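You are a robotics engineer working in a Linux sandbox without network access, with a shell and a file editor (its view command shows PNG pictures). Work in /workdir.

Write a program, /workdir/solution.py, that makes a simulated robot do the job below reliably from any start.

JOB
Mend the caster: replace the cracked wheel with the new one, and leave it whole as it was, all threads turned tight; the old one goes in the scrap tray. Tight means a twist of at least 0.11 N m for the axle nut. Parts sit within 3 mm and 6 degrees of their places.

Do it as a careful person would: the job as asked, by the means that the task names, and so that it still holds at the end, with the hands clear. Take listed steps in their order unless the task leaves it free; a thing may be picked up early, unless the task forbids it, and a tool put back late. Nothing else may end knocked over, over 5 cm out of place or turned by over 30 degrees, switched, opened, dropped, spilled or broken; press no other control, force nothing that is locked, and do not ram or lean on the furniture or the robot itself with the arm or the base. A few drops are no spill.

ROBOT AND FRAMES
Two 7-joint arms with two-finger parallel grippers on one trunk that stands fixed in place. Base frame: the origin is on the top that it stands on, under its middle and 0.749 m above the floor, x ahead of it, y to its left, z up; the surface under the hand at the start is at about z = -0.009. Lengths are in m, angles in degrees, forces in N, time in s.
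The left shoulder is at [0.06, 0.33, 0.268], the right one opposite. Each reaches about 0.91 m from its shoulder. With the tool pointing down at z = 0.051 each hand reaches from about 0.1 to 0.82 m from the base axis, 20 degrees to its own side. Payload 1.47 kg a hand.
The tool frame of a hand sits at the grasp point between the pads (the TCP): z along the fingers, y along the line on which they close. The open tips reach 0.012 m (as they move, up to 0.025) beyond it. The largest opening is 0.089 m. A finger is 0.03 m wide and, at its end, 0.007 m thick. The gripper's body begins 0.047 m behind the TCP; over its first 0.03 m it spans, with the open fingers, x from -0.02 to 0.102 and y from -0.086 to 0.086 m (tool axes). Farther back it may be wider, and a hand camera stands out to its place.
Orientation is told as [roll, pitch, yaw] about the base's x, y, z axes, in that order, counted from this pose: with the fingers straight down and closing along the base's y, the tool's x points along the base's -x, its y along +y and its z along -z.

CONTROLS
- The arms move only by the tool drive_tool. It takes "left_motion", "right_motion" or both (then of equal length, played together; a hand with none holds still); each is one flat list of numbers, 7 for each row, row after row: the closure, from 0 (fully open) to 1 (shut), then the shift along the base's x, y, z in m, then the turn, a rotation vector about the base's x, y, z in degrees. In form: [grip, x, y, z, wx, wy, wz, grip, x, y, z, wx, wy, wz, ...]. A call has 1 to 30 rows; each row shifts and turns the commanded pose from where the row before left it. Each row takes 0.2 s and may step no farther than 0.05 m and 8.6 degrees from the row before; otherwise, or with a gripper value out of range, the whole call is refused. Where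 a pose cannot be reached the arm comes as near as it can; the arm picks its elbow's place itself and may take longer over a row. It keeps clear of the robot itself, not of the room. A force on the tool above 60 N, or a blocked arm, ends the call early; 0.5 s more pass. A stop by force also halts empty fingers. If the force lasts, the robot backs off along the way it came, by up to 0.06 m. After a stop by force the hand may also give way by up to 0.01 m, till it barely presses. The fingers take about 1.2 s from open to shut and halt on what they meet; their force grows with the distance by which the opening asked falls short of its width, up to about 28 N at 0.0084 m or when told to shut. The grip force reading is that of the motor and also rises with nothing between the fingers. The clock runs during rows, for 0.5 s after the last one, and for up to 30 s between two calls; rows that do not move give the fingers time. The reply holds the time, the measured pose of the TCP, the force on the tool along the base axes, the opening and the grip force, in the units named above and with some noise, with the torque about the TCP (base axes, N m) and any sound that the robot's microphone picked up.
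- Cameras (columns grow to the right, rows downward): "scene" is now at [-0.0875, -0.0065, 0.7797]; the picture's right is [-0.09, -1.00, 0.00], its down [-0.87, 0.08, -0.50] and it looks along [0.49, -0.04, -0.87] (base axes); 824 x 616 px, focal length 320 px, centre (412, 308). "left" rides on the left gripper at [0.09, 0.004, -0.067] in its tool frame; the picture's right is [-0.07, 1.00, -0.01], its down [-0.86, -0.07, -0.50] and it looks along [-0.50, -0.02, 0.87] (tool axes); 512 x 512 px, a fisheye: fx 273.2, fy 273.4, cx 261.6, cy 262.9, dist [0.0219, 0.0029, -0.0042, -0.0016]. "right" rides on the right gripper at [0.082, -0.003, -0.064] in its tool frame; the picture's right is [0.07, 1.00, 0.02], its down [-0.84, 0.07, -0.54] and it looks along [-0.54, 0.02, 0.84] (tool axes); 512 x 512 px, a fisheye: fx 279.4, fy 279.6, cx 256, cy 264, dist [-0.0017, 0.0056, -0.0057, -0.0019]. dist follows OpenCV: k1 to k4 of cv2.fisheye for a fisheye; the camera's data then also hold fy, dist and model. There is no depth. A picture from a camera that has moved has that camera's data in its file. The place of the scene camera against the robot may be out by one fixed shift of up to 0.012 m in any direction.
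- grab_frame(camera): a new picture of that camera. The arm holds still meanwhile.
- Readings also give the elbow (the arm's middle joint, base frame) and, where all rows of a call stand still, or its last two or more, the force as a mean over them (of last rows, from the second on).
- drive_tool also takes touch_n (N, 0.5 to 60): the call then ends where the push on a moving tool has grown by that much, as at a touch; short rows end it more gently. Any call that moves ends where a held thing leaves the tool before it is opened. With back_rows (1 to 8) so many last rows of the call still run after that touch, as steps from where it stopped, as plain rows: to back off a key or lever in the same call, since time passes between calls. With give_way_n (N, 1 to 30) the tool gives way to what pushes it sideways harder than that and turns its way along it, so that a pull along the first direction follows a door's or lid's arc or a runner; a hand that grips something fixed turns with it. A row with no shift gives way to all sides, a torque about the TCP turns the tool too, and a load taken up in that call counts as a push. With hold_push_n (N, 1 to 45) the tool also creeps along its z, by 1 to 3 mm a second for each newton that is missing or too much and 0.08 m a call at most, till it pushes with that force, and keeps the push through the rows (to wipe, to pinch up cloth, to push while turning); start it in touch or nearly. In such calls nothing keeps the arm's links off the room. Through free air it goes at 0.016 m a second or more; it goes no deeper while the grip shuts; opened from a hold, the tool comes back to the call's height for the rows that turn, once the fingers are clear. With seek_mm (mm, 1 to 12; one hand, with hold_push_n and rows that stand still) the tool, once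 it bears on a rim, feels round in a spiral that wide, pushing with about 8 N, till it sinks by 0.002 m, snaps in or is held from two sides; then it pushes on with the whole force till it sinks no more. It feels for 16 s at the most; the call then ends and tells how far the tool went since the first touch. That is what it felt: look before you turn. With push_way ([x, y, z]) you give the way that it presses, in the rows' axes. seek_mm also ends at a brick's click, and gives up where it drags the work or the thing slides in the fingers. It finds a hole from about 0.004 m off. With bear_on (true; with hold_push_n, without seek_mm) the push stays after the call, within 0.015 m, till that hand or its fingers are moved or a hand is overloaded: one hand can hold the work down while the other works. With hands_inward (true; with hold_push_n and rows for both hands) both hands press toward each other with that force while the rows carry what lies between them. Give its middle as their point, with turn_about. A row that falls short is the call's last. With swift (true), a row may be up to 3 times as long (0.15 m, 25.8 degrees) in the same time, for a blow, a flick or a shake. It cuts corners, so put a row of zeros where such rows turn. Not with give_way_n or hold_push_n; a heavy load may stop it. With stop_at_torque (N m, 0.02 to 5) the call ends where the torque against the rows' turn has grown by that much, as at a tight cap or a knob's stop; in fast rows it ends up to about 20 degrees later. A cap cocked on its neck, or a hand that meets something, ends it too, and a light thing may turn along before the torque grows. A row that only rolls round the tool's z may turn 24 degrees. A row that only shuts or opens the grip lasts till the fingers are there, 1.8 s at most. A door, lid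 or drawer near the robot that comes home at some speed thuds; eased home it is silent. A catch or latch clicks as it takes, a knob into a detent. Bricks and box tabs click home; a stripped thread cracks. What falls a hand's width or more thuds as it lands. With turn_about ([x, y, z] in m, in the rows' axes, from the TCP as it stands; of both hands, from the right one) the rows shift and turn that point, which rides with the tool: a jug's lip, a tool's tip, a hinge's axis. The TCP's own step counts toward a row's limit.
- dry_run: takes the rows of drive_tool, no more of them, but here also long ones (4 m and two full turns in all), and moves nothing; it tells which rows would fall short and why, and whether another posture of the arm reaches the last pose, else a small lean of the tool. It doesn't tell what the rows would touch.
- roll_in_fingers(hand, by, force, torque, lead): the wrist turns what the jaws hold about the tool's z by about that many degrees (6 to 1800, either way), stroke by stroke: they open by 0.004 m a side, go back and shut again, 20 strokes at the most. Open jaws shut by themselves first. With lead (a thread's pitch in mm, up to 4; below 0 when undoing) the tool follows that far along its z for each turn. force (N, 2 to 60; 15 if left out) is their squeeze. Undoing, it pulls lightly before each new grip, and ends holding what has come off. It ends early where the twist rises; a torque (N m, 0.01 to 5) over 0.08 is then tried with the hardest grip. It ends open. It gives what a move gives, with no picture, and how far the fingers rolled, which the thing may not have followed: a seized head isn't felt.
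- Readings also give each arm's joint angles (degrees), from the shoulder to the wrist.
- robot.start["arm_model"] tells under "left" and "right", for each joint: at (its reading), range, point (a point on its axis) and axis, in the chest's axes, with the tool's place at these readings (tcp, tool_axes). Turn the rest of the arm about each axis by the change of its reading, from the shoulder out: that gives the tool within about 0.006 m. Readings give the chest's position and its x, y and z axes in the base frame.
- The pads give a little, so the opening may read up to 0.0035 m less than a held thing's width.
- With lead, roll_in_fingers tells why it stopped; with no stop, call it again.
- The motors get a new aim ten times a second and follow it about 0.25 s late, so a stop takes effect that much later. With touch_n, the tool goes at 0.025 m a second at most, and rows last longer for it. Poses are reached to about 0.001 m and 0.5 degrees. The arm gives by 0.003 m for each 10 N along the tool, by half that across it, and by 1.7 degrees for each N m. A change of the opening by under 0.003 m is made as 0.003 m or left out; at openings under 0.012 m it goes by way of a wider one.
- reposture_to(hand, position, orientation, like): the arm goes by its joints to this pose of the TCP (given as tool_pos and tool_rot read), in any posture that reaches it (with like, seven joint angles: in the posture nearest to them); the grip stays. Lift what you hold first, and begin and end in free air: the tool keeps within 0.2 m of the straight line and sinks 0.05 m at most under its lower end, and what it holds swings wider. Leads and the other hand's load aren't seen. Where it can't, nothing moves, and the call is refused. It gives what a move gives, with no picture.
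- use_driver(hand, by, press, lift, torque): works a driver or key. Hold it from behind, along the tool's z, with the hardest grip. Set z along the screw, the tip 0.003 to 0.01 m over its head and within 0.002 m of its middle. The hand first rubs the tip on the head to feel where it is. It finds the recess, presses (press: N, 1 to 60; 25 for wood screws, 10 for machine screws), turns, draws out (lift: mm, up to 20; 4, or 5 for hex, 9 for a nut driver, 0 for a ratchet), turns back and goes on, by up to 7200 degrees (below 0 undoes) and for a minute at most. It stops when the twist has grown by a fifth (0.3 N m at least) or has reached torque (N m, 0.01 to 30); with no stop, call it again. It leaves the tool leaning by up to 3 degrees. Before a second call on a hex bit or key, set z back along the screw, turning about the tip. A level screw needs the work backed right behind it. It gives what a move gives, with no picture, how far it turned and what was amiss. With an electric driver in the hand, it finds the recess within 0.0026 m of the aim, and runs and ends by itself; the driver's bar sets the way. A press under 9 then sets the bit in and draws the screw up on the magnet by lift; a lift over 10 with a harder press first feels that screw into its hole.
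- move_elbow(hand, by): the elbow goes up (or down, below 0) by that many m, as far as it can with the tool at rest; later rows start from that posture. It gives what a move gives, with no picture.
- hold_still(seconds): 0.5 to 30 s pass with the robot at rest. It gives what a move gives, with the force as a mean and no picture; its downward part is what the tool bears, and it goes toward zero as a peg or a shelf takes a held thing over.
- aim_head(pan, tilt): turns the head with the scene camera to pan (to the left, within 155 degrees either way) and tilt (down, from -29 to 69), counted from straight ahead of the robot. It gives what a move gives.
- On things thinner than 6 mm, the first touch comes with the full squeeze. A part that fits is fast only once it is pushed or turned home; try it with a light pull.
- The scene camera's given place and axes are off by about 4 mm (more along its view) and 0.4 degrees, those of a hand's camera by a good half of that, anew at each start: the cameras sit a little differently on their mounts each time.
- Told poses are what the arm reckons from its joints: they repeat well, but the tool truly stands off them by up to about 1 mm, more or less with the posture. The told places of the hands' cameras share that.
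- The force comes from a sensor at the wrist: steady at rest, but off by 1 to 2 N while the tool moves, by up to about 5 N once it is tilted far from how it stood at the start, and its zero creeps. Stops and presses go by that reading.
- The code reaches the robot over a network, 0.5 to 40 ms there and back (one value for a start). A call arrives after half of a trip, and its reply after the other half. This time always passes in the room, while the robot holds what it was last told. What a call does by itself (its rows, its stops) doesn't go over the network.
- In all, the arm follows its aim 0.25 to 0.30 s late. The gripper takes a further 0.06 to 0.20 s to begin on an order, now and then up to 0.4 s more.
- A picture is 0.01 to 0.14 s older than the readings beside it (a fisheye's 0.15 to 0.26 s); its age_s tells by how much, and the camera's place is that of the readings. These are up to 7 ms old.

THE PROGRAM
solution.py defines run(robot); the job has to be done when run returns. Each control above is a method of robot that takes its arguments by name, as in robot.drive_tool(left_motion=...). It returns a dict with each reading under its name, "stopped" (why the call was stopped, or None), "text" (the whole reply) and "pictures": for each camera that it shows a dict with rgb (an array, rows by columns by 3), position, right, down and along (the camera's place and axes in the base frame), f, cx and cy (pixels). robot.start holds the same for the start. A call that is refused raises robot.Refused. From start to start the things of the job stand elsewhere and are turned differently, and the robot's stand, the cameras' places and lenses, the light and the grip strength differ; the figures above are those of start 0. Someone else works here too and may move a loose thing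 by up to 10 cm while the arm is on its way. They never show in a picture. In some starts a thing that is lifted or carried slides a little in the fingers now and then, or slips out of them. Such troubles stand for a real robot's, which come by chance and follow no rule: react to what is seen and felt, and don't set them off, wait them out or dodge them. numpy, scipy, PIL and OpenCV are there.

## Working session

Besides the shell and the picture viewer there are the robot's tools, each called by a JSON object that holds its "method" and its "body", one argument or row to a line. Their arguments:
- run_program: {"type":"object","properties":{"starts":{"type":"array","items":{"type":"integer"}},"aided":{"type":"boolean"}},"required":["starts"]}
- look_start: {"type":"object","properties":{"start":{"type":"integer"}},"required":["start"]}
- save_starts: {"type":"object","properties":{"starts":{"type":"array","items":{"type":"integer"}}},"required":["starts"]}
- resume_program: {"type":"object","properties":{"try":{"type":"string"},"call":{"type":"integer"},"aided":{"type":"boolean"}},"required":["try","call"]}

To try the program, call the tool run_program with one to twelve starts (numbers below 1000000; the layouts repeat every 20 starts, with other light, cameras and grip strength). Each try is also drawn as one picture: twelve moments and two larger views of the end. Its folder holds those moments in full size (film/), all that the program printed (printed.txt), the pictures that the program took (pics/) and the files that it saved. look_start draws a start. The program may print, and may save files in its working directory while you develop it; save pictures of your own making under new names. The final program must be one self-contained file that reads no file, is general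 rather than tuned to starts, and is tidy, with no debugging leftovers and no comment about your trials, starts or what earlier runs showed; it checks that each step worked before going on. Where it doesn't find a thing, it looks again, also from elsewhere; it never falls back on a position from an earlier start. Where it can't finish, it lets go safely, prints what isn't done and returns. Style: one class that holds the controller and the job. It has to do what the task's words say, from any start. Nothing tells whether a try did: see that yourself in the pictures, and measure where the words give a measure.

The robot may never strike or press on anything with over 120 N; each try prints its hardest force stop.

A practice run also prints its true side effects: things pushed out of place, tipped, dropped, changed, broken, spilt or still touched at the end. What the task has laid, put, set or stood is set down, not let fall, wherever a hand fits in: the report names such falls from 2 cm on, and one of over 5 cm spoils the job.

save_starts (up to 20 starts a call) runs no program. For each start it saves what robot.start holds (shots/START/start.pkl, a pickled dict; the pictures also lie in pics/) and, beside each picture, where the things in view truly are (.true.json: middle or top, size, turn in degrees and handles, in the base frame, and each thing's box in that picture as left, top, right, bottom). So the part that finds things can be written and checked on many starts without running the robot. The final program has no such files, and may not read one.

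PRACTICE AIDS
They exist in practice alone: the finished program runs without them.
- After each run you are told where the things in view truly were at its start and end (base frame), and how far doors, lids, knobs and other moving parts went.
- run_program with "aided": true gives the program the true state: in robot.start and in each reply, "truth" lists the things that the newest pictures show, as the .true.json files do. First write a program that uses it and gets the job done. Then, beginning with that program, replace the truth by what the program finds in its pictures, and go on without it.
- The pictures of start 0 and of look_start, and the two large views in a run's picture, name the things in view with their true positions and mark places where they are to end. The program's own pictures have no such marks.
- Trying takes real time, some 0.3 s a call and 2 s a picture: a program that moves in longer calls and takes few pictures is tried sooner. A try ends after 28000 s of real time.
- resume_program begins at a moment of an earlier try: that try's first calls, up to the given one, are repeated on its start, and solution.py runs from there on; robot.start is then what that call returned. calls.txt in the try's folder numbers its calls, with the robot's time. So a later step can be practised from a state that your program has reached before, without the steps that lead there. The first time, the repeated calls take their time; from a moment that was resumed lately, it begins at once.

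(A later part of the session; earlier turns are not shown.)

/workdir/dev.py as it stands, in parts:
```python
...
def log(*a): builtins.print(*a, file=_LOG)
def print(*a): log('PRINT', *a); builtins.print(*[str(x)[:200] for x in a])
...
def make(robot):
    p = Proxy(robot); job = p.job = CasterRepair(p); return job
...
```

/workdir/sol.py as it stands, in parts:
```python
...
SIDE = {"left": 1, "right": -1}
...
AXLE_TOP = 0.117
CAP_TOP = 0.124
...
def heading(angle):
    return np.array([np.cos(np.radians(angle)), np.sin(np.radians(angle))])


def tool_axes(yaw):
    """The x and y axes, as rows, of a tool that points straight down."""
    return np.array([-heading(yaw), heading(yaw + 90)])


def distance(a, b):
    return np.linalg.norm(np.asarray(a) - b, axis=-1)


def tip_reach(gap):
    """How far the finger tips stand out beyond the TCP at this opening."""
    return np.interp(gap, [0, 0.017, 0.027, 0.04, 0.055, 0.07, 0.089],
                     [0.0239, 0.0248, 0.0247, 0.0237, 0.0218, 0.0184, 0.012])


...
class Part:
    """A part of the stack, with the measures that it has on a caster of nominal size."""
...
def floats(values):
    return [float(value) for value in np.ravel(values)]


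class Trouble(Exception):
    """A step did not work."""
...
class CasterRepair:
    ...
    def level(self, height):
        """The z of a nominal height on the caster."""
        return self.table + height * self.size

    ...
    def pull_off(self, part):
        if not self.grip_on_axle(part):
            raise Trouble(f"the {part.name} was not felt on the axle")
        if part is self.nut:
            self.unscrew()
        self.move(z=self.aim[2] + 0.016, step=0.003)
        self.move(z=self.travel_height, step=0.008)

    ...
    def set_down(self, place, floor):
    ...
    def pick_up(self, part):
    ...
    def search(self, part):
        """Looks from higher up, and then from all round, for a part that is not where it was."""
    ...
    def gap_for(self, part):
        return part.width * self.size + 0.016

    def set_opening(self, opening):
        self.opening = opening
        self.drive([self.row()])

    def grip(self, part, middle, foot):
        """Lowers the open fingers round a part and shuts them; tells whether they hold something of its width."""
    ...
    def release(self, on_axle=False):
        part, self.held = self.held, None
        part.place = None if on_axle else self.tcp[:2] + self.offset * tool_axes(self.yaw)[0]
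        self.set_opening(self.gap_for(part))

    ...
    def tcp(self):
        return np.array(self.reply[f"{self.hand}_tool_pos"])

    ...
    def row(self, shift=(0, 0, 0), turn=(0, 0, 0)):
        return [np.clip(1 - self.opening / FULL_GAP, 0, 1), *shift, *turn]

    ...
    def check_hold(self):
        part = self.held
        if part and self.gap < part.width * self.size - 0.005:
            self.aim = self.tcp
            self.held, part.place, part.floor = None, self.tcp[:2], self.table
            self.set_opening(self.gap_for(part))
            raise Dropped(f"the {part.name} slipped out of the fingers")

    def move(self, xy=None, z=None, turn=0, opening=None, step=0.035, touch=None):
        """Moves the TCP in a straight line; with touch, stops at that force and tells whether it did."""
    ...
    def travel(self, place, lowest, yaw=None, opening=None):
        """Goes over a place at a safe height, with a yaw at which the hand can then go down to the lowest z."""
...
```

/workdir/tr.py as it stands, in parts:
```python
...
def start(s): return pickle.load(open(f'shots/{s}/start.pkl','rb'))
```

```bash
cd /workdir && cat > ed.py <<'E'
import re
class Ed:
    def __init__(s,f='sol.py'): s.f=f; s.t=open(f).read()
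    def rep(s,a,b):
        assert s.t.count(a)==1,(s.t.count(a),a); s.t=s.t.replace(a,b)
    def meth(s,name,new,ind='    '):
        m=re.search(r'^%sdef %s\(.*?\n(?=\n+%s\S|\n+\S)'%(ind,name,ind),s.t,re.S|re.M); assert m,name
        s.t=s.t[:m.start()]+new.strip('\n')+'\n'+s.t[m.end():] if new else s.t[:m.start()]+s.t[m.end():].lstrip('\n')
    def save(s): open(s.f,'w').write(s.t); compile(s.t,s.f,'exec')
E
python3 - <<'E'
from ed import Ed
e=Ed()
e.meth('grip_on_axle','''
    def grip_on_axle(self, part, turn=0):
        """Takes hold of the part at its seat. The cap draws the hand to the axle's middle, which tells its line."""
        self.travel(self.axis, self.level(part.seat), self.work_yaw + turn * SIDE[self.hand], self.gap_for(part))
        if not self.grip(part, self.axis, self.level(part.seat)):
            return False
        if part is self.cap:
            across = tool_axes(self.yaw)[1]
            self.axis = self.axis + across * (across @ (self.tcp[:2] - self.axis))
        return True
''')
e.rep("self.grip_on_axle(self.cap, self.yaw, trust=1)","self.grip_on_axle(self.cap, 90)")
e.meth('slip_on','''
    def slip_on(self, part):
        """Lowers the held part over the axle as far as it goes by itself, feeling for the way wherever it catches."""
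        in_line = self.axis - self.offset * tool_axes(self.work_yaw)[0]
        seated = self.level(part.seat) + self.hang
        self.travel(in_line, seated, self.work_yaw)
        self.move(z=self.level(AXLE_TOP) + self.hang + 0.007, step=0.005, touch=4)
        self.settle(in_line)
        for seek in (2, 2, 4, 2, None):
            self.move(z=seated - 0.004, step=0.002, touch=4)
            if self.tcp[2] < seated + part.slack:
                break
            if seek is None:
                raise Trouble(f"the {part.name} would not go onto the axle")
            self.drive([self.row()] * 6, hold_push_n=5, seek_mm=seek)
            self.aim = self.tcp
        if part is self.new_wheel:
            self.move(z=self.aim[2] + 0.001)
            self.move(in_line)
            self.settle(in_line)
            self.move(z=seated - 0.004, step=0.001, touch=3)

    def coax_bearing(self, turn):
        """Centres the wheel and eases it round under the bearing, which sinks into its pocket as the two line up."""
        if self.grip_on_axle(self.new_wheel, turn):
            share = np.linspace(0, 1, 31)
            path = (0.0014 * np.sin(np.pi * share) * heading(1620 * share)).T
            self.drive([self.row((*shift, 0)) for shift in np.diff(path, axis=0)])
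            self.release(on_axle=True)
''')
e.meth('is_home','''
    def proud(self, part):
        """How far the top of a part on the axle stands above where it belongs, as the finger tips feel it."""
        top = self.level(part.seat + part.height)
        opening = 0 if part is self.cap else max(0.0132, part.width - 0.01) * self.size
        self.move(z=max(self.aim[2], top + part.slack + 0.005 + tip_reach(opening)), step=0.01)
        self.move(self.axis, opening=opening)
        self.set_opening(opening)
        return self.feel_height(top - 0.004) - top

    def is_home(self, part):
        """Tells whether a part sits fully on its seat, after helping it there if need be."""
        if part is self.cap:
            return self.snap_cap()
        for turn in (90, 0, 90, 0) if part is self.bearing else ():
            if self.proud(part) < SEAT_TOLERANCE:
                return True
            self.coax_bearing(turn)
        for force in () if part is self.nut else (20, 42):
            if self.proud(part) < SEAT_TOLERANCE:
                return True
            self.press(force)
        return self.proud(part) < SEAT_TOLERANCE
''')
e.meth('snap_cap','''
    def snap_cap(self):
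        self.proud(self.cap)
        for force in (20, 32, 46):
            if "snap" in self.press(force):
                break
        return self.proud(self.cap) < SEAT_TOLERANCE
''')
e.meth('feel_height','''
    def feel_height(self, lowest):
        """Lowers the finger tips till they touch, and gives the z at which they do."""
        reach = tip_reach(self.opening)
        if not self.move(z=lowest + reach, step=0.0012, touch=2.5):
            raise Trouble("the finger tips met nothing where they should")
        return self.tcp[2] - reach
''')
e.meth('press','''
    def press(self, force):
        """Presses down with the finger tips and lifts them off again; gives the robot's report of the press."""
        self.drive([self.row()] * 6, hold_push_n=force)
        report = self.reply["text"]
        self.drive([self.row((0, 0, 0.001 + 0.0001 * force))] * 3)
        self.aim = self.tcp
        return report
''')
e.meth('drive','''
    def drive(self, rows, **options):
        """Plays rows with the working hand; tells whether a touch ended them."""
        self.reply = self.robot.drive_tool(**{f"{self.hand}_motion": floats(rows)}, **options)
        touched = "as much as was asked" in self.stop
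        fault = "hand out of reach" if "out of reach" in self.reply["text"] else self.stop
        if fault and not touched and "seek_mm" not in options:
            self.reply = self.robot.hold_still(seconds=1)
            self.aim = self.tcp
            self.check_hold()
            raise Trouble(f"a move was cut short ({fault})")
        self.check_hold()
        return touched
''')
e.rep('''        self.aim = target + np.clip(0.25 * (self.tcp - target), -0.0003, 0.0003)
        return False
''','''        self.aim = target + (0.3 * (self.tcp - target) if xy is None else 0)
        return False

    def settle(self, xy):
        """Brings the TCP closely over a point. The arm leaves out tiny steps, so each one rides on a short lift."""
        for lift in (0.002, -0.002) * 3:
            error = self.tcp[:2] - xy
            if np.linalg.norm(error) < 0.0004:
                return
            self.aim[:2] = xy + 0.6 * error
            self.move(xy, self.aim[2] + lift)
''')
e.rep('''        self.table = self.feel_height(self.table, 0.02)
''','''        self.move(z=self.table + 0.05)
        self.table = self.feel_height(self.table - 0.025)
''')
e.rep('''        self.move(xy=self.axis)
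        size = (self.feel_height(self.table + CAP_TOP, 0.012) - self.table) / CAP_TOP
''','''        self.move(self.axis, self.table + CAP_TOP + 0.036)
        size = (self.feel_height(self.table + CAP_TOP - 0.012) - self.table) / CAP_TOP
''')
e.rep("self.cap, self.nut, _, _, self.guard, _ =","self.cap, self.nut, _, _, self.guard, self.bearing =")
e.rep("ATTEMPTS = 6\n","ATTEMPTS = 6\nSEAT_TOLERANCE = 0.0015\n")
e.rep("    place: Optional[np.ndarray] = None","    slack: float = 0.002  # how far above its seat it may come to rest when it is merely slipped on\n    place: Optional[np.ndarray] = None")
e.rep("0: (0.0096,)})","0: (0.0096,)}, 0.0035)")
e.rep("(0.0048, 0.0088)})","(0.0048, 0.0088)}, 0.016)")
e.rep('''0.0082, steel, {0.0155: (0.0053, 0.0081, 0.0113, 0.0136)})''','''0.0082, steel, bearing_circles, 0.0085)''')
e.rep('''    return [Part("cap"''','''    bearing_circles = {0.0155: (0.0053, 0.0081, 0.0113, 0.0136)}\n    return [Part("cap"''')
e.save()
E
cat > exp.py <<'E'

def run(robot):
    j=make(robot); j.table=-.0001; j.size=1.0129; j.axis=np.array([.3068,-.0157]); j.work_yaw=126.5; j.opening=0
    j.scene_error=np.array([.0132,-.0064]); j.camera_errors['left']=[np.array([.0008,.0007])]*3; j.head_room=np.ones((361,361))
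    for p,q in zip(j.parts,[(.35,-.179),(.166,.073),(.342,.369),(.106,-.136),(.43,.375),(.526,.321),(.338,.192)]): p.place=np.array(q)
    j.held=j.new_wheel; j.hang=.046; rng=np.random.default_rng(0)
    j.slip_on(j.new_wheel); j.release(on_axle=True); B=j.bearing
    for trial in range(9):
        if trial:
            j.grip_on_axle(j.new_wheel); j.move(j.axis+.0016*heading(trial*137)); j.release(on_axle=True)
        j.pick_up(B); t0=j.reply['clock']; j.slip_on(B); j.release(on_axle=True); o=[]
        for turn in (90,0,90,0):
            o.append(round(float(j.proud(B))*1000,1))
            if o[-1]<1.5: break
            j.coax_bearing(turn)
        print(trial,o,'%.0f'%(j.reply['clock']-t0))
        j.pull_off(B); j.set_down(np.array([.2,-.15]),j.table)
E
cat sol.py dev.py exp.py > solution.py
```

```text
(no output)
```

{"method": "resume_program", "body": {
  "try": "012_start1",
  "call": 180
}}

```text
start 1: the program ran to its end; ended at 1023 s after 437 calls; force stops 0; side effects: the hand isn't clear of cw bearing1; picture: runs/015_start1/film.png
truly, at the start (base frame, m): new wheel middle [0.224, -0.172, 0.015], turned 164.0 degrees; thread guard middle [0.307, -0.015, 0.077], turned -94.0 degrees; thick washer middle [0.307, -0.015, 0.094], turned -94.0 degrees; axle nut middle [0.307, -0.015, 0.102], turned -94.0 degrees; axle cap middle [0.307, -0.015, 0.117], turned -94.0 degrees; cracked wheel middle [0.307, -0.015, 0.055], turned -94.0 degrees; scrap top [0.339, 0.185, 0.004], turned -94.0 degrees; scrap tray middle [0.339, 0.185, 0.018], turned -94.0 degrees; duct tape middle [0.631, 0.178, 0.023], turned -81.0 degrees; rubber mallet middle [0.616, 0.437, 0.027], turned -63.0 degrees; caster leaflet middle [0.522, -0.348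, 0.129], turned -107.0 degrees
truly, at the end (base frame, m): new wheel middle [0.307, -0.015, 0.055], turned 162.0 degrees; wheel bearing middle [0.2, -0.149, 0.007], turned -126.0 degrees; thread guard middle [0.43, 0.375, 0.005], turned -95.0 degrees; axle spacer middle [0.106, -0.136, 0.004], turned -94.0 degrees; thick washer middle [0.342, 0.369, 0.001], turned -89.0 degrees; axle nut middle [0.166, 0.073, 0.005], turned -114.0 degrees; axle cap middle [0.35, -0.179, 0.007], turned -109.0 degrees; cracked wheel middle [0.338, 0.192, 0.019], turned -94.0 degrees; scrap top [0.339, 0.185, 0.004], turned -94.0 degrees; washer rest middle [0.267, -0.37, 0.007], turned -46.0 degrees; scrap tray middle [0.339, 0.185, 0.018], turned -94.0 degrees; caster leaflet middle [0.522, -0.348, 0.129], turned -107.0 degrees
0 [-0.1] 22
1 [6.7, -0.3] 40
2 [-0.3] 20
3 [-0.1] 22
4 [6.4, -0.3] 39
5 [-0.1] 25
6 [6.4, -0.2] 40
7 [-0.3] 20
8 [-0.4] 18
```

```bash
cd /workdir && cat >> dev.py <<'E'
_travel = CasterRepair.travel
def travel(self, *a, **k):
    r = _travel(self, *a, **k)
    if self.held and 'truth' in self.robot.start:
        for t in self.robot.grab_frame(camera=self.hand).get('truth') or []:
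            if 'centre' in t and distance(t['centre'], self.tcp) < .045 and self.held.name in t['name']:
                d = tool_axes(self.yaw) @ (t['centre'][:2] - self.tcp[:2])
                log('HELD', self.held.name, 'dx %.1f dy %.1f dz %.1f' % ((d[0] - self.offset) * 1000, d[1] * 1000, (t['centre'][2] - self.held.height * self.size / 2 - self.tcp[2] + self.hang) * 1000), 'tilt', t['tilt'])
    return r
CasterRepair.travel = travel
E
cat sol.py dev.py > solution.py
```

```text
(no output)
```

{"method": "run_program", "body": {
  "starts": [22,23,25,26,27,28,31,33,35,37,38,39],
  "aided": true
}}

```text
start 22: the program ran to its end; ended at 473 s after 273 calls; force stops 0; side effects: none; picture: runs/016_start22/film.png
truly, at the start (base frame, m): 
truly, at the end (base frame, m): wheel bearing middle [0.222, -0.14, 0.031], turned -85.0 degrees; new wheel middle [0.085, -0.174, 0.008], turned -105.0 degrees; wheel bearing middle [0.434, -0.039, 0.0], turned 80.0 degrees; thread guard middle [0.338, 0.373, -0.002], turned -85.0 degrees; axle spacer middle [0.414, 0.32, -0.003], turned -85.0 degrees; thick washer middle [0.354, 0.279, -0.006], turned -85.0 degrees; axle nut middle [0.386, 0.208, -0.002], turned 60.0 degrees; axle cap middle [0.363, -0.024, 0.0], turned -84.0 degrees; cracked wheel middle [0.221, 0.115, 0.012], turned -85.0 degrees; scrap top [0.22, 0.106, -0.004], turned -81.0 degrees; rubber mallet middle [0.449, 0.364, 0.021], turned -77.0 degrees
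Trying again to fit the new wheel: the fingers missed the new wheel.
Trying again to fit the new wheel: the fingers missed the new wheel.
Trying again to fit the new wheel: the fingers missed the new wheel.
Trying again to fit the new wheel: the fingers missed the new wheel.
Trying again to fit the new wheel: the fingers missed the new wheel.
Stopped, because the fingers missed the new wheel. Not done: fit the new wheel; fit the bearing; fit the guard; fit the spacer; fit the washer; fit the nut; fit the cap.
t 473.5

start 23: the program ran to its end; ended at 522 s after 264 calls; force stops 0; side effects: none; picture: runs/016_start23/film.png
truly, at the start (base frame, m): new wheel middle [-0.011, -0.178, 0.005], turned -75.0 degrees; thread guard middle [0.188, -0.118, 0.066], turned -95.0 degrees; axle spacer middle [0.188, -0.118, 0.076], turned -95.0 degrees; thick washer middle [0.188, -0.118, 0.083], turned -95.0 degrees; axle nut middle [0.188, -0.118, 0.091], turned -95.0 degrees; axle cap middle [0.188, -0.118, 0.105], turned -95.0 degrees; cracked wheel middle [0.188, -0.118, 0.045], turned -95.0 degrees; scrap top [0.237, 0.103, -0.006], turned -88.0 degrees; caster leaflet middle [0.402, -0.433, 0.115], turned -80.0 degrees; duct tape middle [0.514, 0.047, 0.015], turned -123.0 degrees; rubber mallet middle [0.538, 0.371, 0.019], turned -72.0 degrees; scrap tray middle [0.237, 0.103, 0.008], turned -88.0 degrees
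truly, at the end (base frame, m): wheel bearing middle [0.188, -0.117, 0.028], turned -95.0 degrees; new wheel middle [-0.037, -0.194, 0.005], turned -74.0 degrees; wheel bearing middle [0.335, -0.02, -0.002], turned -99.0 degrees; cracked wheel middle [0.24, 0.104, 0.01], turned -95.0 degrees; washer rest middle [0.173, -0.493, -0.002], turned -150.0 degrees
Trying again to fit the new wheel: the fingers missed the new wheel.
Trying again to fit the new wheel: the fingers missed the new wheel.
Trying again to fit the new wheel: the fingers missed the new wheel.
Trying again to fit the new wheel: the fingers missed the new wheel.
Trying again to fit the new wheel: the fingers missed the new wheel.
Stopped, because the fingers missed the new wheel. Not done: fit the new wheel; fit the bearing; fit the guard; fit the spacer; fit the washer; fit the nut; fit the cap.
The hand was not taken all the way back: a move was cut short (hand out of reach).
t 521.6

start 25: the program ran to its end; ended at 927 s after 387 calls; force stops 0; side effects: none; picture: runs/016_start25/film.png
truly, at the start (base frame, m): new wheel middle [0.261, -0.319, 0.008], turned -22.0 degrees; thread guard middle [0.256, -0.128, 0.068], turned -87.0 degrees; thick washer middle [0.256, -0.128, 0.084], turned -87.0 degrees; axle nut middle [0.256, -0.128, 0.092], turned -87.0 degrees; axle cap middle [0.256, -0.128, 0.107], turned -87.0 degrees; cracked wheel middle [0.256, -0.128, 0.047], turned -87.0 degrees; scrap top [0.272, 0.103, -0.003], turned -89.0 degrees; caster leaflet middle [0.565, -0.347, 0.123], turned -90.0 degrees; scrap tray middle [0.272, 0.103, 0.01], turned -89.0 degrees; washer rest middle [0.259, -0.499, 0.001], turned -142.0 degrees; duct tape middle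 [0.542, 0.068, 0.018], turned -119.0 degrees
truly, at the end (base frame, m): new wheel middle [0.257, -0.128, 0.047], turned -103.0 degrees; thread guard middle [0.257, -0.128, 0.068], turned -104.0 degrees; thick washer middle [0.257, -0.128, 0.084], turned 7.0 degrees; axle nut middle [0.256, -0.128, 0.092], turned 1.0 degrees; axle cap middle [0.256, -0.128, 0.107], turned -92.0 degrees; cracked wheel middle [0.274, 0.106, 0.012], turned -87.0 degrees; scrap top [0.272, 0.103, -0.003], turned -89.0 degrees; rubber mallet middle [0.51, 0.379, 0.02], turned -130.0 degrees
Trying again to fit the new wheel: the new wheel would not go onto the axle.
The caster is mended and the cracked wheel lies in the scrap tray.
t 926.9

start 26: the program ran to its end; ended at 860 s after 408 calls; force stops 0; side effects: none; picture: runs/016_start26/film.png
truly, at the start (base frame, m): new wheel middle [0.317, -0.238, 0.011], turned 97.0 degrees; thread guard middle [0.298, -0.031, 0.074], turned -92.0 degrees; thick washer middle [0.298, -0.031, 0.09], turned -92.0 degrees; axle nut middle [0.298, -0.031, 0.098], turned -92.0 degrees; axle cap middle [0.298, -0.031, 0.114], turned -92.0 degrees; cracked wheel middle [0.298, -0.031, 0.051], turned -92.0 degrees; scrap top [0.33, 0.196, -0.001], turned -96.0 degrees; caster leaflet middle [0.538, -0.297, 0.124], turned -101.0 degrees; scrap tray middle [0.33, 0.196, 0.012], turned -96.0 degrees
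truly, at the end (base frame, m): new wheel middle [0.299, -0.03, 0.051], turned 96.0 degrees; thread guard middle [0.298, -0.031, 0.074], turned -91.0 degrees; thick washer middle [0.298, -0.03, 0.09], turned -76.0 degrees; axle nut middle [0.298, -0.031, 0.098], turned 73.0 degrees; axle cap middle [0.298, -0.031, 0.114], turned -128.0 degrees; cracked wheel middle [0.327, 0.202, 0.015], turned -91.0 degrees; scrap top [0.33, 0.196, -0.001], turned -96.0 degrees
Trying again to fit the new wheel: the new wheel slipped out of the fingers.
The caster is mended and the cracked wheel lies in the scrap tray.
t 859.6

start 27: the program ran to its end; ended at 525 s after 247 calls; force stops 0; side effects: none; picture: runs/016_start27/film.png
truly, at the start (base frame, m): new wheel middle [0.153, -0.206, 0.006], turned -85.0 degrees; thread guard middle [0.305, -0.088, 0.067], turned -96.0 degrees; thick washer middle [0.305, -0.088, 0.083], turned -96.0 degrees; axle nut middle [0.305, -0.088, 0.091], turned -96.0 degrees; axle cap middle [0.305, -0.088, 0.106], turned -96.0 degrees; cracked wheel middle [0.305, -0.088, 0.045], turned -96.0 degrees; scrap top [0.357, 0.129, -0.005], turned -109.0 degrees; scrap tray middle [0.357, 0.129, 0.008], turned -109.0 degrees; caster leaflet middle [0.537, -0.314, 0.125], turned -96.0 degrees; rubber mallet middle [0.645, 0.349, 0.02], turned -132.0 degrees; duct tape middle [0.641, 0.044, 0.016], turned 86.0 degrees
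truly, at the end (base frame, m): wheel bearing middle [0.304, -0.088, 0.029], turned -96.0 degrees; new wheel middle [0.144, -0.202, 0.006], turned -92.0 degrees; wheel bearing middle [0.515, 0.36, -0.001], turned -95.0 degrees; thread guard middle [0.414, 0.368, -0.003], turned -96.0 degrees; axle spacer middle [0.355, 0.3, -0.005], turned -95.0 degrees; thick washer middle [0.426, 0.28, -0.007], turned -95.0 degrees; axle nut middle [0.28, -0.252, -0.004], turned -90.0 degrees; axle cap middle [0.206, 0.052, -0.001], turned -125.0 degrees; cracked wheel middle [0.356, 0.13, 0.01], turned -96.0 degrees; scrap top [0.357, 0.129, -0.005], turned -109.0 degrees
Trying again to fit the new wheel: the fingers missed the new wheel.
Trying again to fit the new wheel: the fingers missed the new wheel.
Trying again to fit the new wheel: the fingers missed the new wheel.
Trying again to fit the new wheel: the fingers missed the new wheel.
Trying again to fit the new wheel: the fingers missed the new wheel.
Stopped, because the fingers missed the new wheel. Not done: fit the new wheel; fit the bearing; fit the guard; fit the spacer; fit the washer; fit the nut; fit the cap.
t 525.0

start 28: the program ran to its end; ended at 430 s after 619 calls; force stops 0; side effects: none; picture: runs/016_start28/film.png
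truly, at the start (base frame, m): new wheel middle [0.327, -0.329, 0.01], turned 86.0 degrees; thread guard middle [0.295, -0.138, 0.07], turned -85.0 degrees; thick washer middle [0.295, -0.138, 0.086], turned -85.0 degrees; axle nut middle [0.295, -0.138, 0.094], turned -85.0 degrees; axle cap middle [0.295, -0.138, 0.109], turned -85.0 degrees; cracked wheel middle [0.295, -0.138, 0.048], turned -85.0 degrees; scrap top [0.303, 0.092, -0.002], turned -88.0 degrees; scrap tray middle [0.303, 0.092, 0.011], turned -88.0 degrees; rubber mallet middle [0.532, 0.338, 0.023], turned -121.0 degrees; caster leaflet middle [0.601, -0.358, 0.134], turned -85.0 degrees; duct tape middle [0.625, 0.119, 0.019], turned -103.0 degrees; washer rest middle [0.289, -0.521, 0.002], turned -32.0 degrees
truly, at the end (base frame, m): wheel bearing middle [0.295, -0.138, 0.032], turned -85.0 degrees; new wheel middle [0.327, -0.329, 0.01], turned 86.0 degrees; wheel bearing middle [0.543, 0.005, 0.002], turned -56.0 degrees; thread guard middle [0.126, -0.124, 0.0], turned -85.0 degrees; axle spacer middle [0.166, 0.068, -0.001], turned -100.0 degrees; thick washer middle [0.478, 0.048, -0.004], turned -85.0 degrees; axle nut middle [0.179, -0.017, 0.0], turned 58.0 degrees; axle cap middle [0.467, -0.02, 0.002], turned -129.0 degrees; cracked wheel middle [0.303, 0.093, 0.013], turned -85.0 degrees; caster leaflet middle [0.601, -0.358, 0.134], turned -85.0 degrees; washer rest middle [0.289, -0.521, 0.002], turned -32.0 degrees
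Trying again to fit the new wheel: a move was cut short (hand out of reach).
Trying again to fit the new wheel: a move was cut short (hand out of reach).
Trying again to fit the new wheel: a move was cut short (hand out of reach).
Trying again to fit the new wheel: a move was cut short (hand out of reach).
Trying again to fit the new wheel: a move was cut short (hand out of reach).
Stopped, because a move was cut short (hand out of reach). Not done: fit the new wheel; fit the bearing; fit the guard; fit the spacer; fit the washer; fit the nut; fit the cap.
The hand was not taken all the way back: a move was cut short (hand out of reach).
t 430.4

start 31: the program ran to its end; ended at 852 s after 365 calls; force stops 0; side effects: none; picture: runs/016_start31/film.png
truly, at the start (base frame, m): new wheel middle [0.291, -0.126, 0.013], turned -83.0 degrees; thread guard middle [0.245, 0.031, 0.072], turned -85.0 degrees; thick washer middle [0.245, 0.031, 0.088], turned -85.0 degrees; axle nut middle [0.245, 0.031, 0.096], turned -85.0 degrees; axle cap middle [0.245, 0.031, 0.111], turned -85.0 degrees; cracked wheel middle [0.245, 0.031, 0.051], turned -85.0 degrees; scrap top [0.244, 0.234, 0.002], turned -86.0 degrees; caster leaflet middle [0.483, -0.181, 0.124], turned -87.0 degrees; scrap tray middle [0.244, 0.234, 0.016], turned -86.0 degrees; duct tape middle [0.543, 0.203, 0.024], turned -29.0 degrees
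truly, at the end (base frame, m): new wheel middle [0.246, 0.031, 0.051], turned 21.0 degrees; thread guard middle [0.245, 0.031, 0.072], turned -85.0 degrees; thick washer middle [0.245, 0.031, 0.088], turned -86.0 degrees; axle nut middle [0.245, 0.031, 0.096], turned 43.0 degrees; axle cap middle [0.245, 0.031, 0.111], turned -91.0 degrees; cracked wheel middle [0.244, 0.237, 0.017], turned -70.0 degrees; scrap top [0.244, 0.234, 0.002], turned -86.0 degrees
The caster is mended and the cracked wheel lies in the scrap tray.
t 852.2

start 33: the program ran to its end; ended at 692 s after 762 calls; force stops 0; side effects: none; picture: runs/016_start33/film.png
truly, at the start (base frame, m): new wheel middle [0.25, -0.356, 0.008], turned -143.0 degrees; thread guard middle [0.232, -0.17, 0.07], turned -90.0 degrees; thick washer middle [0.232, -0.17, 0.087], turned -90.0 degrees; axle nut middle [0.232, -0.17, 0.095], turned -90.0 degrees; axle cap middle [0.232, -0.17, 0.111], turned -90.0 degrees; cracked wheel middle [0.232, -0.17, 0.048], turned -90.0 degrees; scrap top [0.25, 0.06, -0.004], turned -93.0 degrees; caster leaflet middle [0.482, -0.402, 0.127], turned -88.0 degrees; duct tape middle [0.557, -0.019, 0.016], turned -40.0 degrees; rubber mallet middle [0.541, 0.261, 0.02], turned -109.0 degrees; scrap tray middle [0.25, 0.06, 0.01], turned -93.0 degrees
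truly, at the end (base frame, m): wheel bearing middle [0.232, -0.17, 0.031], turned -90.0 degrees; new wheel middle [0.301, -0.384, 0.008], turned -148.0 degrees; wheel bearing middle [0.343, 0.291, 0.0], turned -90.0 degrees; thread guard middle [0.407, 0.224, -0.002], turned -90.0 degrees; axle spacer middle [0.318, 0.22, -0.003], turned -90.0 degrees; thick washer middle [0.433, 0.089, -0.006], turned -90.0 degrees; axle nut middle [0.426, 0.016, -0.002], turned 59.0 degrees; axle cap middle [0.422, -0.049, 0.0], turned -61.0 degrees; cracked wheel middle [0.252, 0.063, 0.012], turned -90.0 degrees; scrap top [0.25, 0.06, -0.004], turned -93.0 degrees; rubber mallet middle [0.541, 0.261, 0.02], turned -109.0 degrees
Trying again to fit the new wheel: the fingers missed the new wheel.
Trying again to fit the new wheel: the fingers missed the new wheel.
Trying again to fit the new wheel: the fingers missed the new wheel.
Trying again to fit the new wheel: the fingers missed the new wheel.
Trying again to fit the new wheel: the fingers missed the new wheel.
Stopped, because the fingers missed the new wheel. Not done: fit the new wheel; fit the bearing; fit the guard; fit the spacer; fit the washer; fit the nut; fit the cap.
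t 692.0

start 35: the program ran to its end; ended at 481 s after 593 calls; force stops 0; side effects: none; picture: runs/016_start35/film.png
truly, at the start (base frame, m): new wheel middle [0.214, -0.35, 0.009], turned -155.0 degrees; thread guard middle [0.242, -0.185, 0.07], turned -90.0 degrees; thick washer middle [0.242, -0.185, 0.087], turned -90.0 degrees; axle nut middle [0.242, -0.185, 0.095], turned -90.0 degrees; axle cap middle [0.242, -0.185, 0.11], turned -90.0 degrees; cracked wheel middle [0.242, -0.185, 0.048], turned -90.0 degrees; scrap top [0.262, 0.028, -0.003], turned -94.0 degrees; caster leaflet middle [0.511, -0.369, 0.131], turned -81.0 degrees; duct tape middle [0.566, 0.038, 0.017], turned -122.0 degrees; scrap tray middle [0.262, 0.028, 0.011], turned -94.0 degrees; rubber mallet middle [0.528, 0.318, 0.021], turned -85.0 degrees; washer rest middle [0.272, -0.567, 0.001], turned -55.0 degrees
truly, at the end (base frame, m): wheel bearing middle [0.242, -0.184, 0.032], turned -90.0 degrees; new wheel middle [0.28, -0.407, 0.009], turned -165.0 degrees; wheel bearing middle [0.335, 0.268, 0.001], turned -90.0 degrees; thread guard middle [0.399, 0.199, -0.001], turned -90.0 degrees; axle spacer middle [0.307, 0.191, -0.002], turned -90.0 degrees; thick washer middle [0.453, 0.11, -0.004], turned -90.0 degrees; axle nut middle [0.442, 0.036, -0.001], turned 59.0 degrees; axle cap middle [0.437, -0.029, 0.001], turned -47.0 degrees; cracked wheel middle [0.264, 0.033, 0.013], turned -91.0 degrees; scrap top [0.262, 0.028, -0.003], turned -94.0 degrees
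Trying again to fit the new wheel: the fingers missed the new wheel.
Trying again to fit the new wheel: a move was cut short (hand out of reach).
Trying again to fit the new wheel: a move was cut short (hand out of reach).
Trying again to fit the new wheel: a move was cut short (hand out of reach).
Trying again to fit the new wheel: a move was cut short (hand out of reach).
Stopped, because the fingers missed the new wheel. Not done: fit the new wheel; fit the bearing; fit the guard; fit the spacer; fit the washer; fit the nut; fit the cap.
t 480.7

start 37: the program ran to its end; ended at 28 s after 454 calls; force stops 0; side effects: none; picture: runs/016_start37/film.png
truly, at the start (base frame, m): new wheel middle [0.236, -0.355, 0.007], turned 5.0 degrees; thread guard middle [0.224, -0.191, 0.069], turned -96.0 degrees; axle spacer middle [0.224, -0.191, 0.079], turned -96.0 degrees; thick washer middle [0.224, -0.191, 0.085], turned -96.0 degrees; axle nut middle [0.224, -0.191, 0.093], turned -96.0 degrees; axle cap middle [0.224, -0.191, 0.108], turned -96.0 degrees; cracked wheel middle [0.224, -0.191, 0.047], turned -96.0 degrees; scrap top [0.272, 0.032, -0.004], turned -89.0 degrees; caster leaflet middle [0.49, -0.481, 0.129], turned -97.0 degrees; scrap tray middle [0.272, 0.032, 0.009], turned -89.0 degrees; duct tape middle [0.597, -0.024, 0.016], turned -76.0 degrees; washer rest middle [0.128, -0.486, -0.001], turned -91.0 degrees
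truly, at the end (base frame, m): new wheel middle [0.236, -0.355, 0.007], turned 5.0 degrees; thread guard middle [0.224, -0.191, 0.069], turned -96.0 degrees; thick washer middle [0.224, -0.191, 0.085], turned -96.0 degrees; axle nut middle [0.224, -0.191, 0.093], turned -96.0 degrees; axle cap middle [0.224, -0.191, 0.108], turned -96.0 degrees; cracked wheel middle [0.224, -0.191, 0.047], turned -96.0 degrees; scrap top [0.272, 0.032, -0.004], turned -89.0 degrees
Trying again to measure the caster: the left arm does not reach [ 0.41 -0.13].
Trying again to measure the caster: the left arm does not reach [ 0.41 -0.13].
Trying again to measure the caster: the left arm does not reach [ 0.41 -0.13].
Trying again to measure the caster: the left arm does not reach [ 0.41 -0.13].
Trying again to measure the caster: the left arm does not reach [ 0.41 -0.13].
Stopped, because the left arm does not reach [ 0.41 -0.13]. Not done: measure the caster; take off the cap; take off the nut; take off the washer; take off the spacer; take off the guard; take off the
t 28.0

start 38: the program ran to its end; ended at 976 s after 419 calls; force stops 0; side effects: none; picture: runs/016_start38/film.png
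truly, at the start (base frame, m): new wheel middle [0.236, -0.302, 0.009], turned -49.0 degrees; thread guard middle [0.264, -0.105, 0.069], turned -94.0 degrees; thick washer middle [0.264, -0.105, 0.085], turned -94.0 degrees; axle nut middle [0.264, -0.105, 0.093], turned -94.0 degrees; axle cap middle [0.264, -0.105, 0.107], turned -94.0 degrees; cracked wheel middle [0.264, -0.105, 0.048], turned -94.0 degrees; scrap top [0.304, 0.126, -0.002], turned -94.0 degrees; caster leaflet middle [0.494, -0.38, 0.122], turned -108.0 degrees; scrap tray middle [0.304, 0.126, 0.011], turned -94.0 degrees; washer rest middle [0.238, -0.487, 0.002], turned -88.0 degrees
truly, at the end (base frame, m): new wheel middle [0.264, -0.105, 0.048], turned -126.0 degrees; thread guard middle [0.264, -0.105, 0.069], turned 175.0 degrees; thick washer middle [0.265, -0.105, 0.085], turned -158.0 degrees; axle nut middle [0.264, -0.105, 0.093], turned 14.0 degrees; axle cap middle [0.264, -0.105, 0.107], turned -78.0 degrees; cracked wheel middle [0.307, 0.129, 0.013], turned -95.0 degrees; scrap top [0.304, 0.126, -0.002], turned -94.0 degrees
Trying again to fit the new wheel: the new wheel would not go onto the axle.
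The caster is mended and the cracked wheel lies in the scrap tray.
t 976.1

start 39: the program ran to its end; ended at 898 s after 423 calls; force stops 0; side effects: none; picture: runs/016_start39/film.png
truly, at the start (base frame, m): new wheel middle [0.326, 0.212, 0.008], turned -8.0 degrees; thread guard middle [0.292, -0.021, 0.069], turned -92.0 degrees; thick washer middle [0.292, -0.021, 0.085], turned -92.0 degrees; axle nut middle [0.292, -0.021, 0.093], turned -92.0 degrees; axle cap middle [0.292, -0.021, 0.107], turned -92.0 degrees; cracked wheel middle [0.292, -0.021, 0.047], turned -92.0 degrees; scrap top [0.341, -0.183, -0.003], turned -78.0 degrees; scrap tray middle [0.341, -0.183, 0.01], turned -78.0 degrees; duct tape middle [0.575, 0.165, 0.018], turned -86.0 degrees; caster leaflet middle [0.577, -0.206, 0.128], turned -86.0 degrees; washer rest middle [0.246, -0.377, 0.001], turned -106.0 degrees
truly, at the end (base frame, m): new wheel middle [0.292, -0.022, 0.047], turned 95.0 degrees; thread guard middle [0.292, -0.022, 0.069], turned 177.0 degrees; thick washer middle [0.292, -0.022, 0.085], turned -92.0 degrees; axle nut middle [0.292, -0.021, 0.093], turned -6.0 degrees; axle cap middle [0.292, -0.021, 0.107], turned -107.0 degrees; cracked wheel middle [0.34, -0.183, 0.012], turned 163.0 degrees; scrap top [0.341, -0.183, -0.003], turned -78.0 degrees
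Trying again to fit the new wheel: the new wheel would not go onto the axle.
Trying again to fit the new wheel: the new wheel slipped out of the fingers.
The caster is mended and the cracked wheel lies in the scrap tray.
t 897.7
```

```bash
cd /workdir; cat > lg.sh <<'E'
#!/bin/bash
# lg.sh dir 'pattern' nlines [occurrence]
awk -v p="$2" -v o="${4:-1}" '$0~p{c++} c>=o' runs/$1/log.txt | sed "s/stopped in row//; s/(left hand)//; s/drive //; s/{'touch_n': \([0-9.]*\)}/T\1/; s/, /,/g; s/^  *//" | awk '/ dry /{d++; if(d>2) next} !/ dry /{if(d>2) print "(" d " dry)"; d=0} {print}' | head -$3 | cut -c1-${W:-200}
E
chmod +x lg.sh; for s in 22 23 27 33; do echo == $s; ./lg.sh 016_start$s '> grip .new' 7; grep -m3 -B1 -h '> grip (new' runs/016_start$s/log.txt | grep -c . ; done; grep -h HELD runs/016*/log.txt | awk '$NF>1 || $(NF-2)>1.6 || $(NF-2)<-1.6 || $(NF-6)>1.6 || $(NF-6)<-1.6'; grep -c HELD runs/016*/log.txt | tr '\n' ' '
```

```text
== 22
> grip (new wheel,[0.0707,-0.1493],0.0000)
#180  t 398.6 [0.0705,-0.1491,0.0644] [-0.1,-0.2,-130.7] F [0.3,0.2,0.4] M [-0.04,0.02,0.01] g 0.054  
#181 T3 t 400.6 [0.0706,-0.1493,0.0455] [0.0,-0.2,-130.7] F [0.2,0.0,0.3] M [-0.01,0.01,0.0] g 0.054  
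#182  t 402.1 [0.0705,-0.1492,0.0474] [0.0,-0.1,-130.6] F [-0.6,1.5,5.7] M [0.08,-0.02,0.01] g 0.0  
#183  t 404.0 [0.0707,-0.1492,0.0476] [-0.1,-0.1,-130.7] F [0.2,-0.1,0.5] M [0.0,0.02,0.0] g 0.054  
< grip False
PRINT Trying again to fit the new wheel: the fingers missed the new wheel.
8
== 23
> grip (new wheel,[-0.0139,-0.1698],0.0000)
#180  t 439.2 [-0.014,-0.1704,0.0646] [0.0,0.1,-58.6] F [0.0,0.1,-0.6] M [0.01,0.01,0.02] g 0.0533  
#181 T3 t 441.2 [-0.0139,-0.1702,0.046] [0.0,0.0,-58.6] F [0.5,-0.1,-0.2] M [0.05,0.08,0.03] g 0.0533  
#182  t 442.8 [-0.0139,-0.1702,0.0459] [0.0,0.0,-58.6] F [0.2,0.2,-0.5] M [0.01,0.04,0.03] g 0.0  
#183  t 444.4 [-0.0142,-0.1706,0.0451] [-0.1,0.0,-58.6] F [0.4,0.5,-0.3] M [-0.04,0.08,0.02] g 0.0536  
< grip False
PRINT Trying again to fit the new wheel: the fingers missed the new wheel.
8
== 27
> grip (new wheel,[0.1554,-0.1991],0.0000)
#181  t 453.2 [0.1554,-0.1994,0.0643] [-0.2,-0.1,-119.1] F [-0.2,-0.4,-0.5] M [0.05,-0.02,0.0] g 0.0536  
#182 T3 t 455.2 [0.1562,-0.1983,0.0453] [-0.2,-0.1,-119.0] F [-0.5,0.1,-0.3] M [-0.02,-0.06,-0.01] g 0.0536  
#183  t 456.9 [0.1556,-0.1989,0.0457] [-0.2,-0.1,-119.0] F [-0.2,-0.5,-0.4] M [0.08,-0.02,-0.01] g 0.0  
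#184  t 458.5 [0.1557,-0.1991,0.0455] [-0.2,-0.1,-119.1] F [-0.3,-0.3,-0.5] M [0.05,-0.03,-0.01] g 0.0532  
< grip False
PRINT Trying again to fit the new wheel: the fingers missed the new wheel.
8
== 33
> grip (new wheel,[0.2511,-0.3525],0.0000)
#258  t 410.5 [0.2514,-0.3524,0.0656] [-0.1,0.2,-159.8] F [-0.2,-0.1,0.2] M [0.01,-0.02,-0.02] g 0.0549  
#259 T3 t 412.4 [0.2517,-0.3529,0.0455] [0.0,0.2,-159.8] F [0.0,-0.4,0.1] M [0.05,0.0,-0.02] g 0.0549  
#260  t 413.9 [0.2526,-0.3537,0.0475] [0.2,0.1,-160.0] F [-0.3,-1.3,6.1] M [-0.09,0.0,-0.01] g 0.0  
#261  t 415.9 [0.253,-0.3539,0.0479] [-0.1,-0.1,-160.0] F [0.0,0.3,0.3] M [-0.05,0.0,-0.01] g 0.0549  
< grip False
#262  t 418.1 [0.2511,-0.3523,0.3003] [0.0,-0.1,-159.9] F [0.3,0.3,0.2] M [-0.04,0.05,-0.02] g 0.0549  
8
HELD new wheel dx -3.4 dy -0.0 dz -7.4 tilt 0
HELD new wheel dx -3.6 dy 0.1 dz -7.5 tilt 1
HELD nut dx 0.8 dy 0.7 dz -1.9 tilt 1
HELD guard dx -0.8 dy -1.0 dz -1.7 tilt 0
HELD nut dx -1.1 dy -1.1 dz -1.7 tilt 1
HELD nut dx 0.2 dy 0.2 dz 2.8 tilt 1
HELD nut dx 0.1 dy 0.4 dz 0.5 tilt 2
HELD cracked wheel dx 0.2 dy 0.1 dz -2.4 tilt 0
HELD new wheel dx -3.9 dy -0.5 dz -6.3 tilt 0
HELD new wheel dx -3.8 dy 0.1 dz -5.2 tilt 0
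HELD cracked wheel dx -1.9 dy -0.1 dz -0.6 tilt 0
HELD new wheel dx -0.3 dy -0.8 dz -6.5 tilt 0
HELD new wheel dx -0.6 dy -0.4 dz -6.3 tilt 0
HELD new wheel dx 2.0 dy -0.8 dz -0.4 tilt 0
runs/016_start22/log.txt:7 runs/016_start23/log.txt:7 runs/016_start25/log.txt:16 runs/016_start26/log.txt:14 runs/016_start27/log.txt:7 runs/016_start28/log.txt:7 runs/016_start31/log.txt:14 runs/016_start33/log.txt:7 runs/016_start35/log.txt:7 runs/016_start37/log.txt:0 runs/016_start38/log.txt:16 runs/016_start39/log.txt:16 
```

```bash
cd /workdir && W=260 ./lg.sh 016_start37 '> survey' 18; echo; W=260 ./lg.sh 016_start28 '> fit .new' 22
```

```text
> survey ()
#1  t 1.6 [0.3786,-0.4471,0.4306] [0.0,-0.1,0.0] F [0.0,-0.5,0.2] M [0.07,0.01,0.0] g 0.0888  
#2  t 3.1 [0.2955,0.0854,0.43] [-0.1,-0.1,0.0] F [-0.2,-0.4,0.0] M [0.07,-0.02,0.0] g 0.0888  
#3 repos  t 6.8 [0.2957,0.0853,0.4303] [0.0,0.0,0.0] F [0.1,-0.3,0.2] M [0.05,0.02,0.0] g 0.0888  
#4 repos  t 8.6 [0.2958,0.0853,0.4303] [0.0,0.0,0.0] F [0.2,-0.5,0.2] M [0.07,0.02,0.0] g 0.0888  
#5 repos  t 12.0 [0.3986,0.2072,0.4499] [0.1,0.0,159.9] F [-0.5,-0.3,0.0] M [0.04,-0.08,0.0] g 0.0888  
#6 aim_h  t 13.2 [0.3985,0.207,0.4498] [0.1,0.0,159.8] F [-0.5,-0.2,0.0] M [0.04,-0.07,-0.01] g 0.0888  
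#7 pic 1 scene
T new wheel [0.236,-0.355,0.007] yaw 5.0 tilt 0 [-0.008,0.023]
T thread guard [0.224,-0.191,0.069] yaw -96.0 tilt 0 [0.063,0.075]
T axle spacer [0.224,-0.191,0.079] yaw -96.0 tilt 0 [0.075,0.083]
T thick washer [0.224,-0.191,0.085] yaw -96.0 tilt 0 [0.083,0.087]
T axle nut [0.224,-0.191,0.093] yaw -96.0 tilt 0 [0.088,0.099]
T axle cap [0.224,-0.191,0.108] yaw -96.0 tilt 0 [0.1,0.116]
T cracked wheel [0.224,-0.191,0.047] yaw -96.0 tilt 0 [0.031,0.062]
T scrap [0.272,0.032,-0.004] yaw -89.0 tilt None None
#8 repos  t 14.3 [0.3986,0.207,0.4498] [0.1,0.0,159.8] F [-0.6,0.1,0.0] M [-0.01,-0.08,0.0] g 0.0888  
> measure_caster ()

> fit (new wheel)
> pick_up (new wheel)
#167  t 401.5 [0.3024,0.0932,0.1679] [0.2,0.4,117.9] F [-0.1,-0.4,-0.2] M [0.06,-0.04,0.0] g 0.0533  
#169  t 405.4 [0.3373,-0.3221,0.1682] [0.2,0.4,117.9] F [-0.2,-0.4,-0.3] M [0.07,-0.04,0.0] g 0.0533  
> close_look (new wheel)
#170  t 407.0 [0.337,-0.3234,0.1464] [0.2,0.3,117.9] F [-0.2,-0.2,-0.2] M [0.04,-0.06,-0.01] g 0.0533  
#171 hold_  t 408.0 [0.3372,-0.3233,0.1463] [0.2,0.3,117.9] F [-0.3,-0.2,-0.1] M [0.05,-0.07,0.0] g 0.0533  
#172 pic 25 left
T cracked wheel [0.303,0.093,0.013] yaw -85.0 tilt 0 [-0.002,0.029]
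> match (pic,new wheel,[0.3377,-0.3224],0.0300,0.0004)
< match ([0.3281,-0.332],0.7876)
< close_look ([0.3281,-0.332],117.9000)
#173  t 409.1 [0.3372,-0.323,0.1667] [0.2,0.4,117.9] F [-0.5,-0.3,0.3] M [0.06,-0.09,0.0] g 0.0533  
#174 dry [0.4,-0.009,-0.009,0.0,0.0,0.0,0.0,0.4,0.0,0.0,-0.121,0.0,0.0,0.0] left hand would fall short: row 1 (row 1: the arm is stretched; short by 0.008 m and 0.0 degrees; another posture of the arm reaches the last pose)
#175 dry [0.4,-0.0,-0.0,0.0,0.0,0.0,0.0,0.4,-0.009,-0.009,0.0,0.0,0.0,0.0,0.4,0.0,0.0,-0.121,0.0,0.0,0.0] left hand would fall short: row 2 (row 2: the arm is stretched; short by 0.008 m and 0.0 degrees; another posture of the arm reaches the last pose)
(72 dry)
> hand_over (new wheel)
#246  t 410.8 [0.3365,-0.3213,0.1776] [0.2,0.4,117.9] F [-0.1,-0.5,-0.2] M [0.07,-0.04,0.0] g 0.0533  ['left hand out of reach,approached as far as the arm can: row 1 (row 1: the arm is stretched; short by 0.018 m and 0.0 degrees)']
#247 hold_  t 412.3 [0.3366,-0.3212,0.1776] [0.2,0.4,117.9] F [-0.2,-0.5,-0.2] M [0.08,-0.05,0.0] g 0.0533  
PRINT Trying again to fit the new wheel: a move was cut short (hand out of reach).
> recover (new wheel)
> fit (new wheel)
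```

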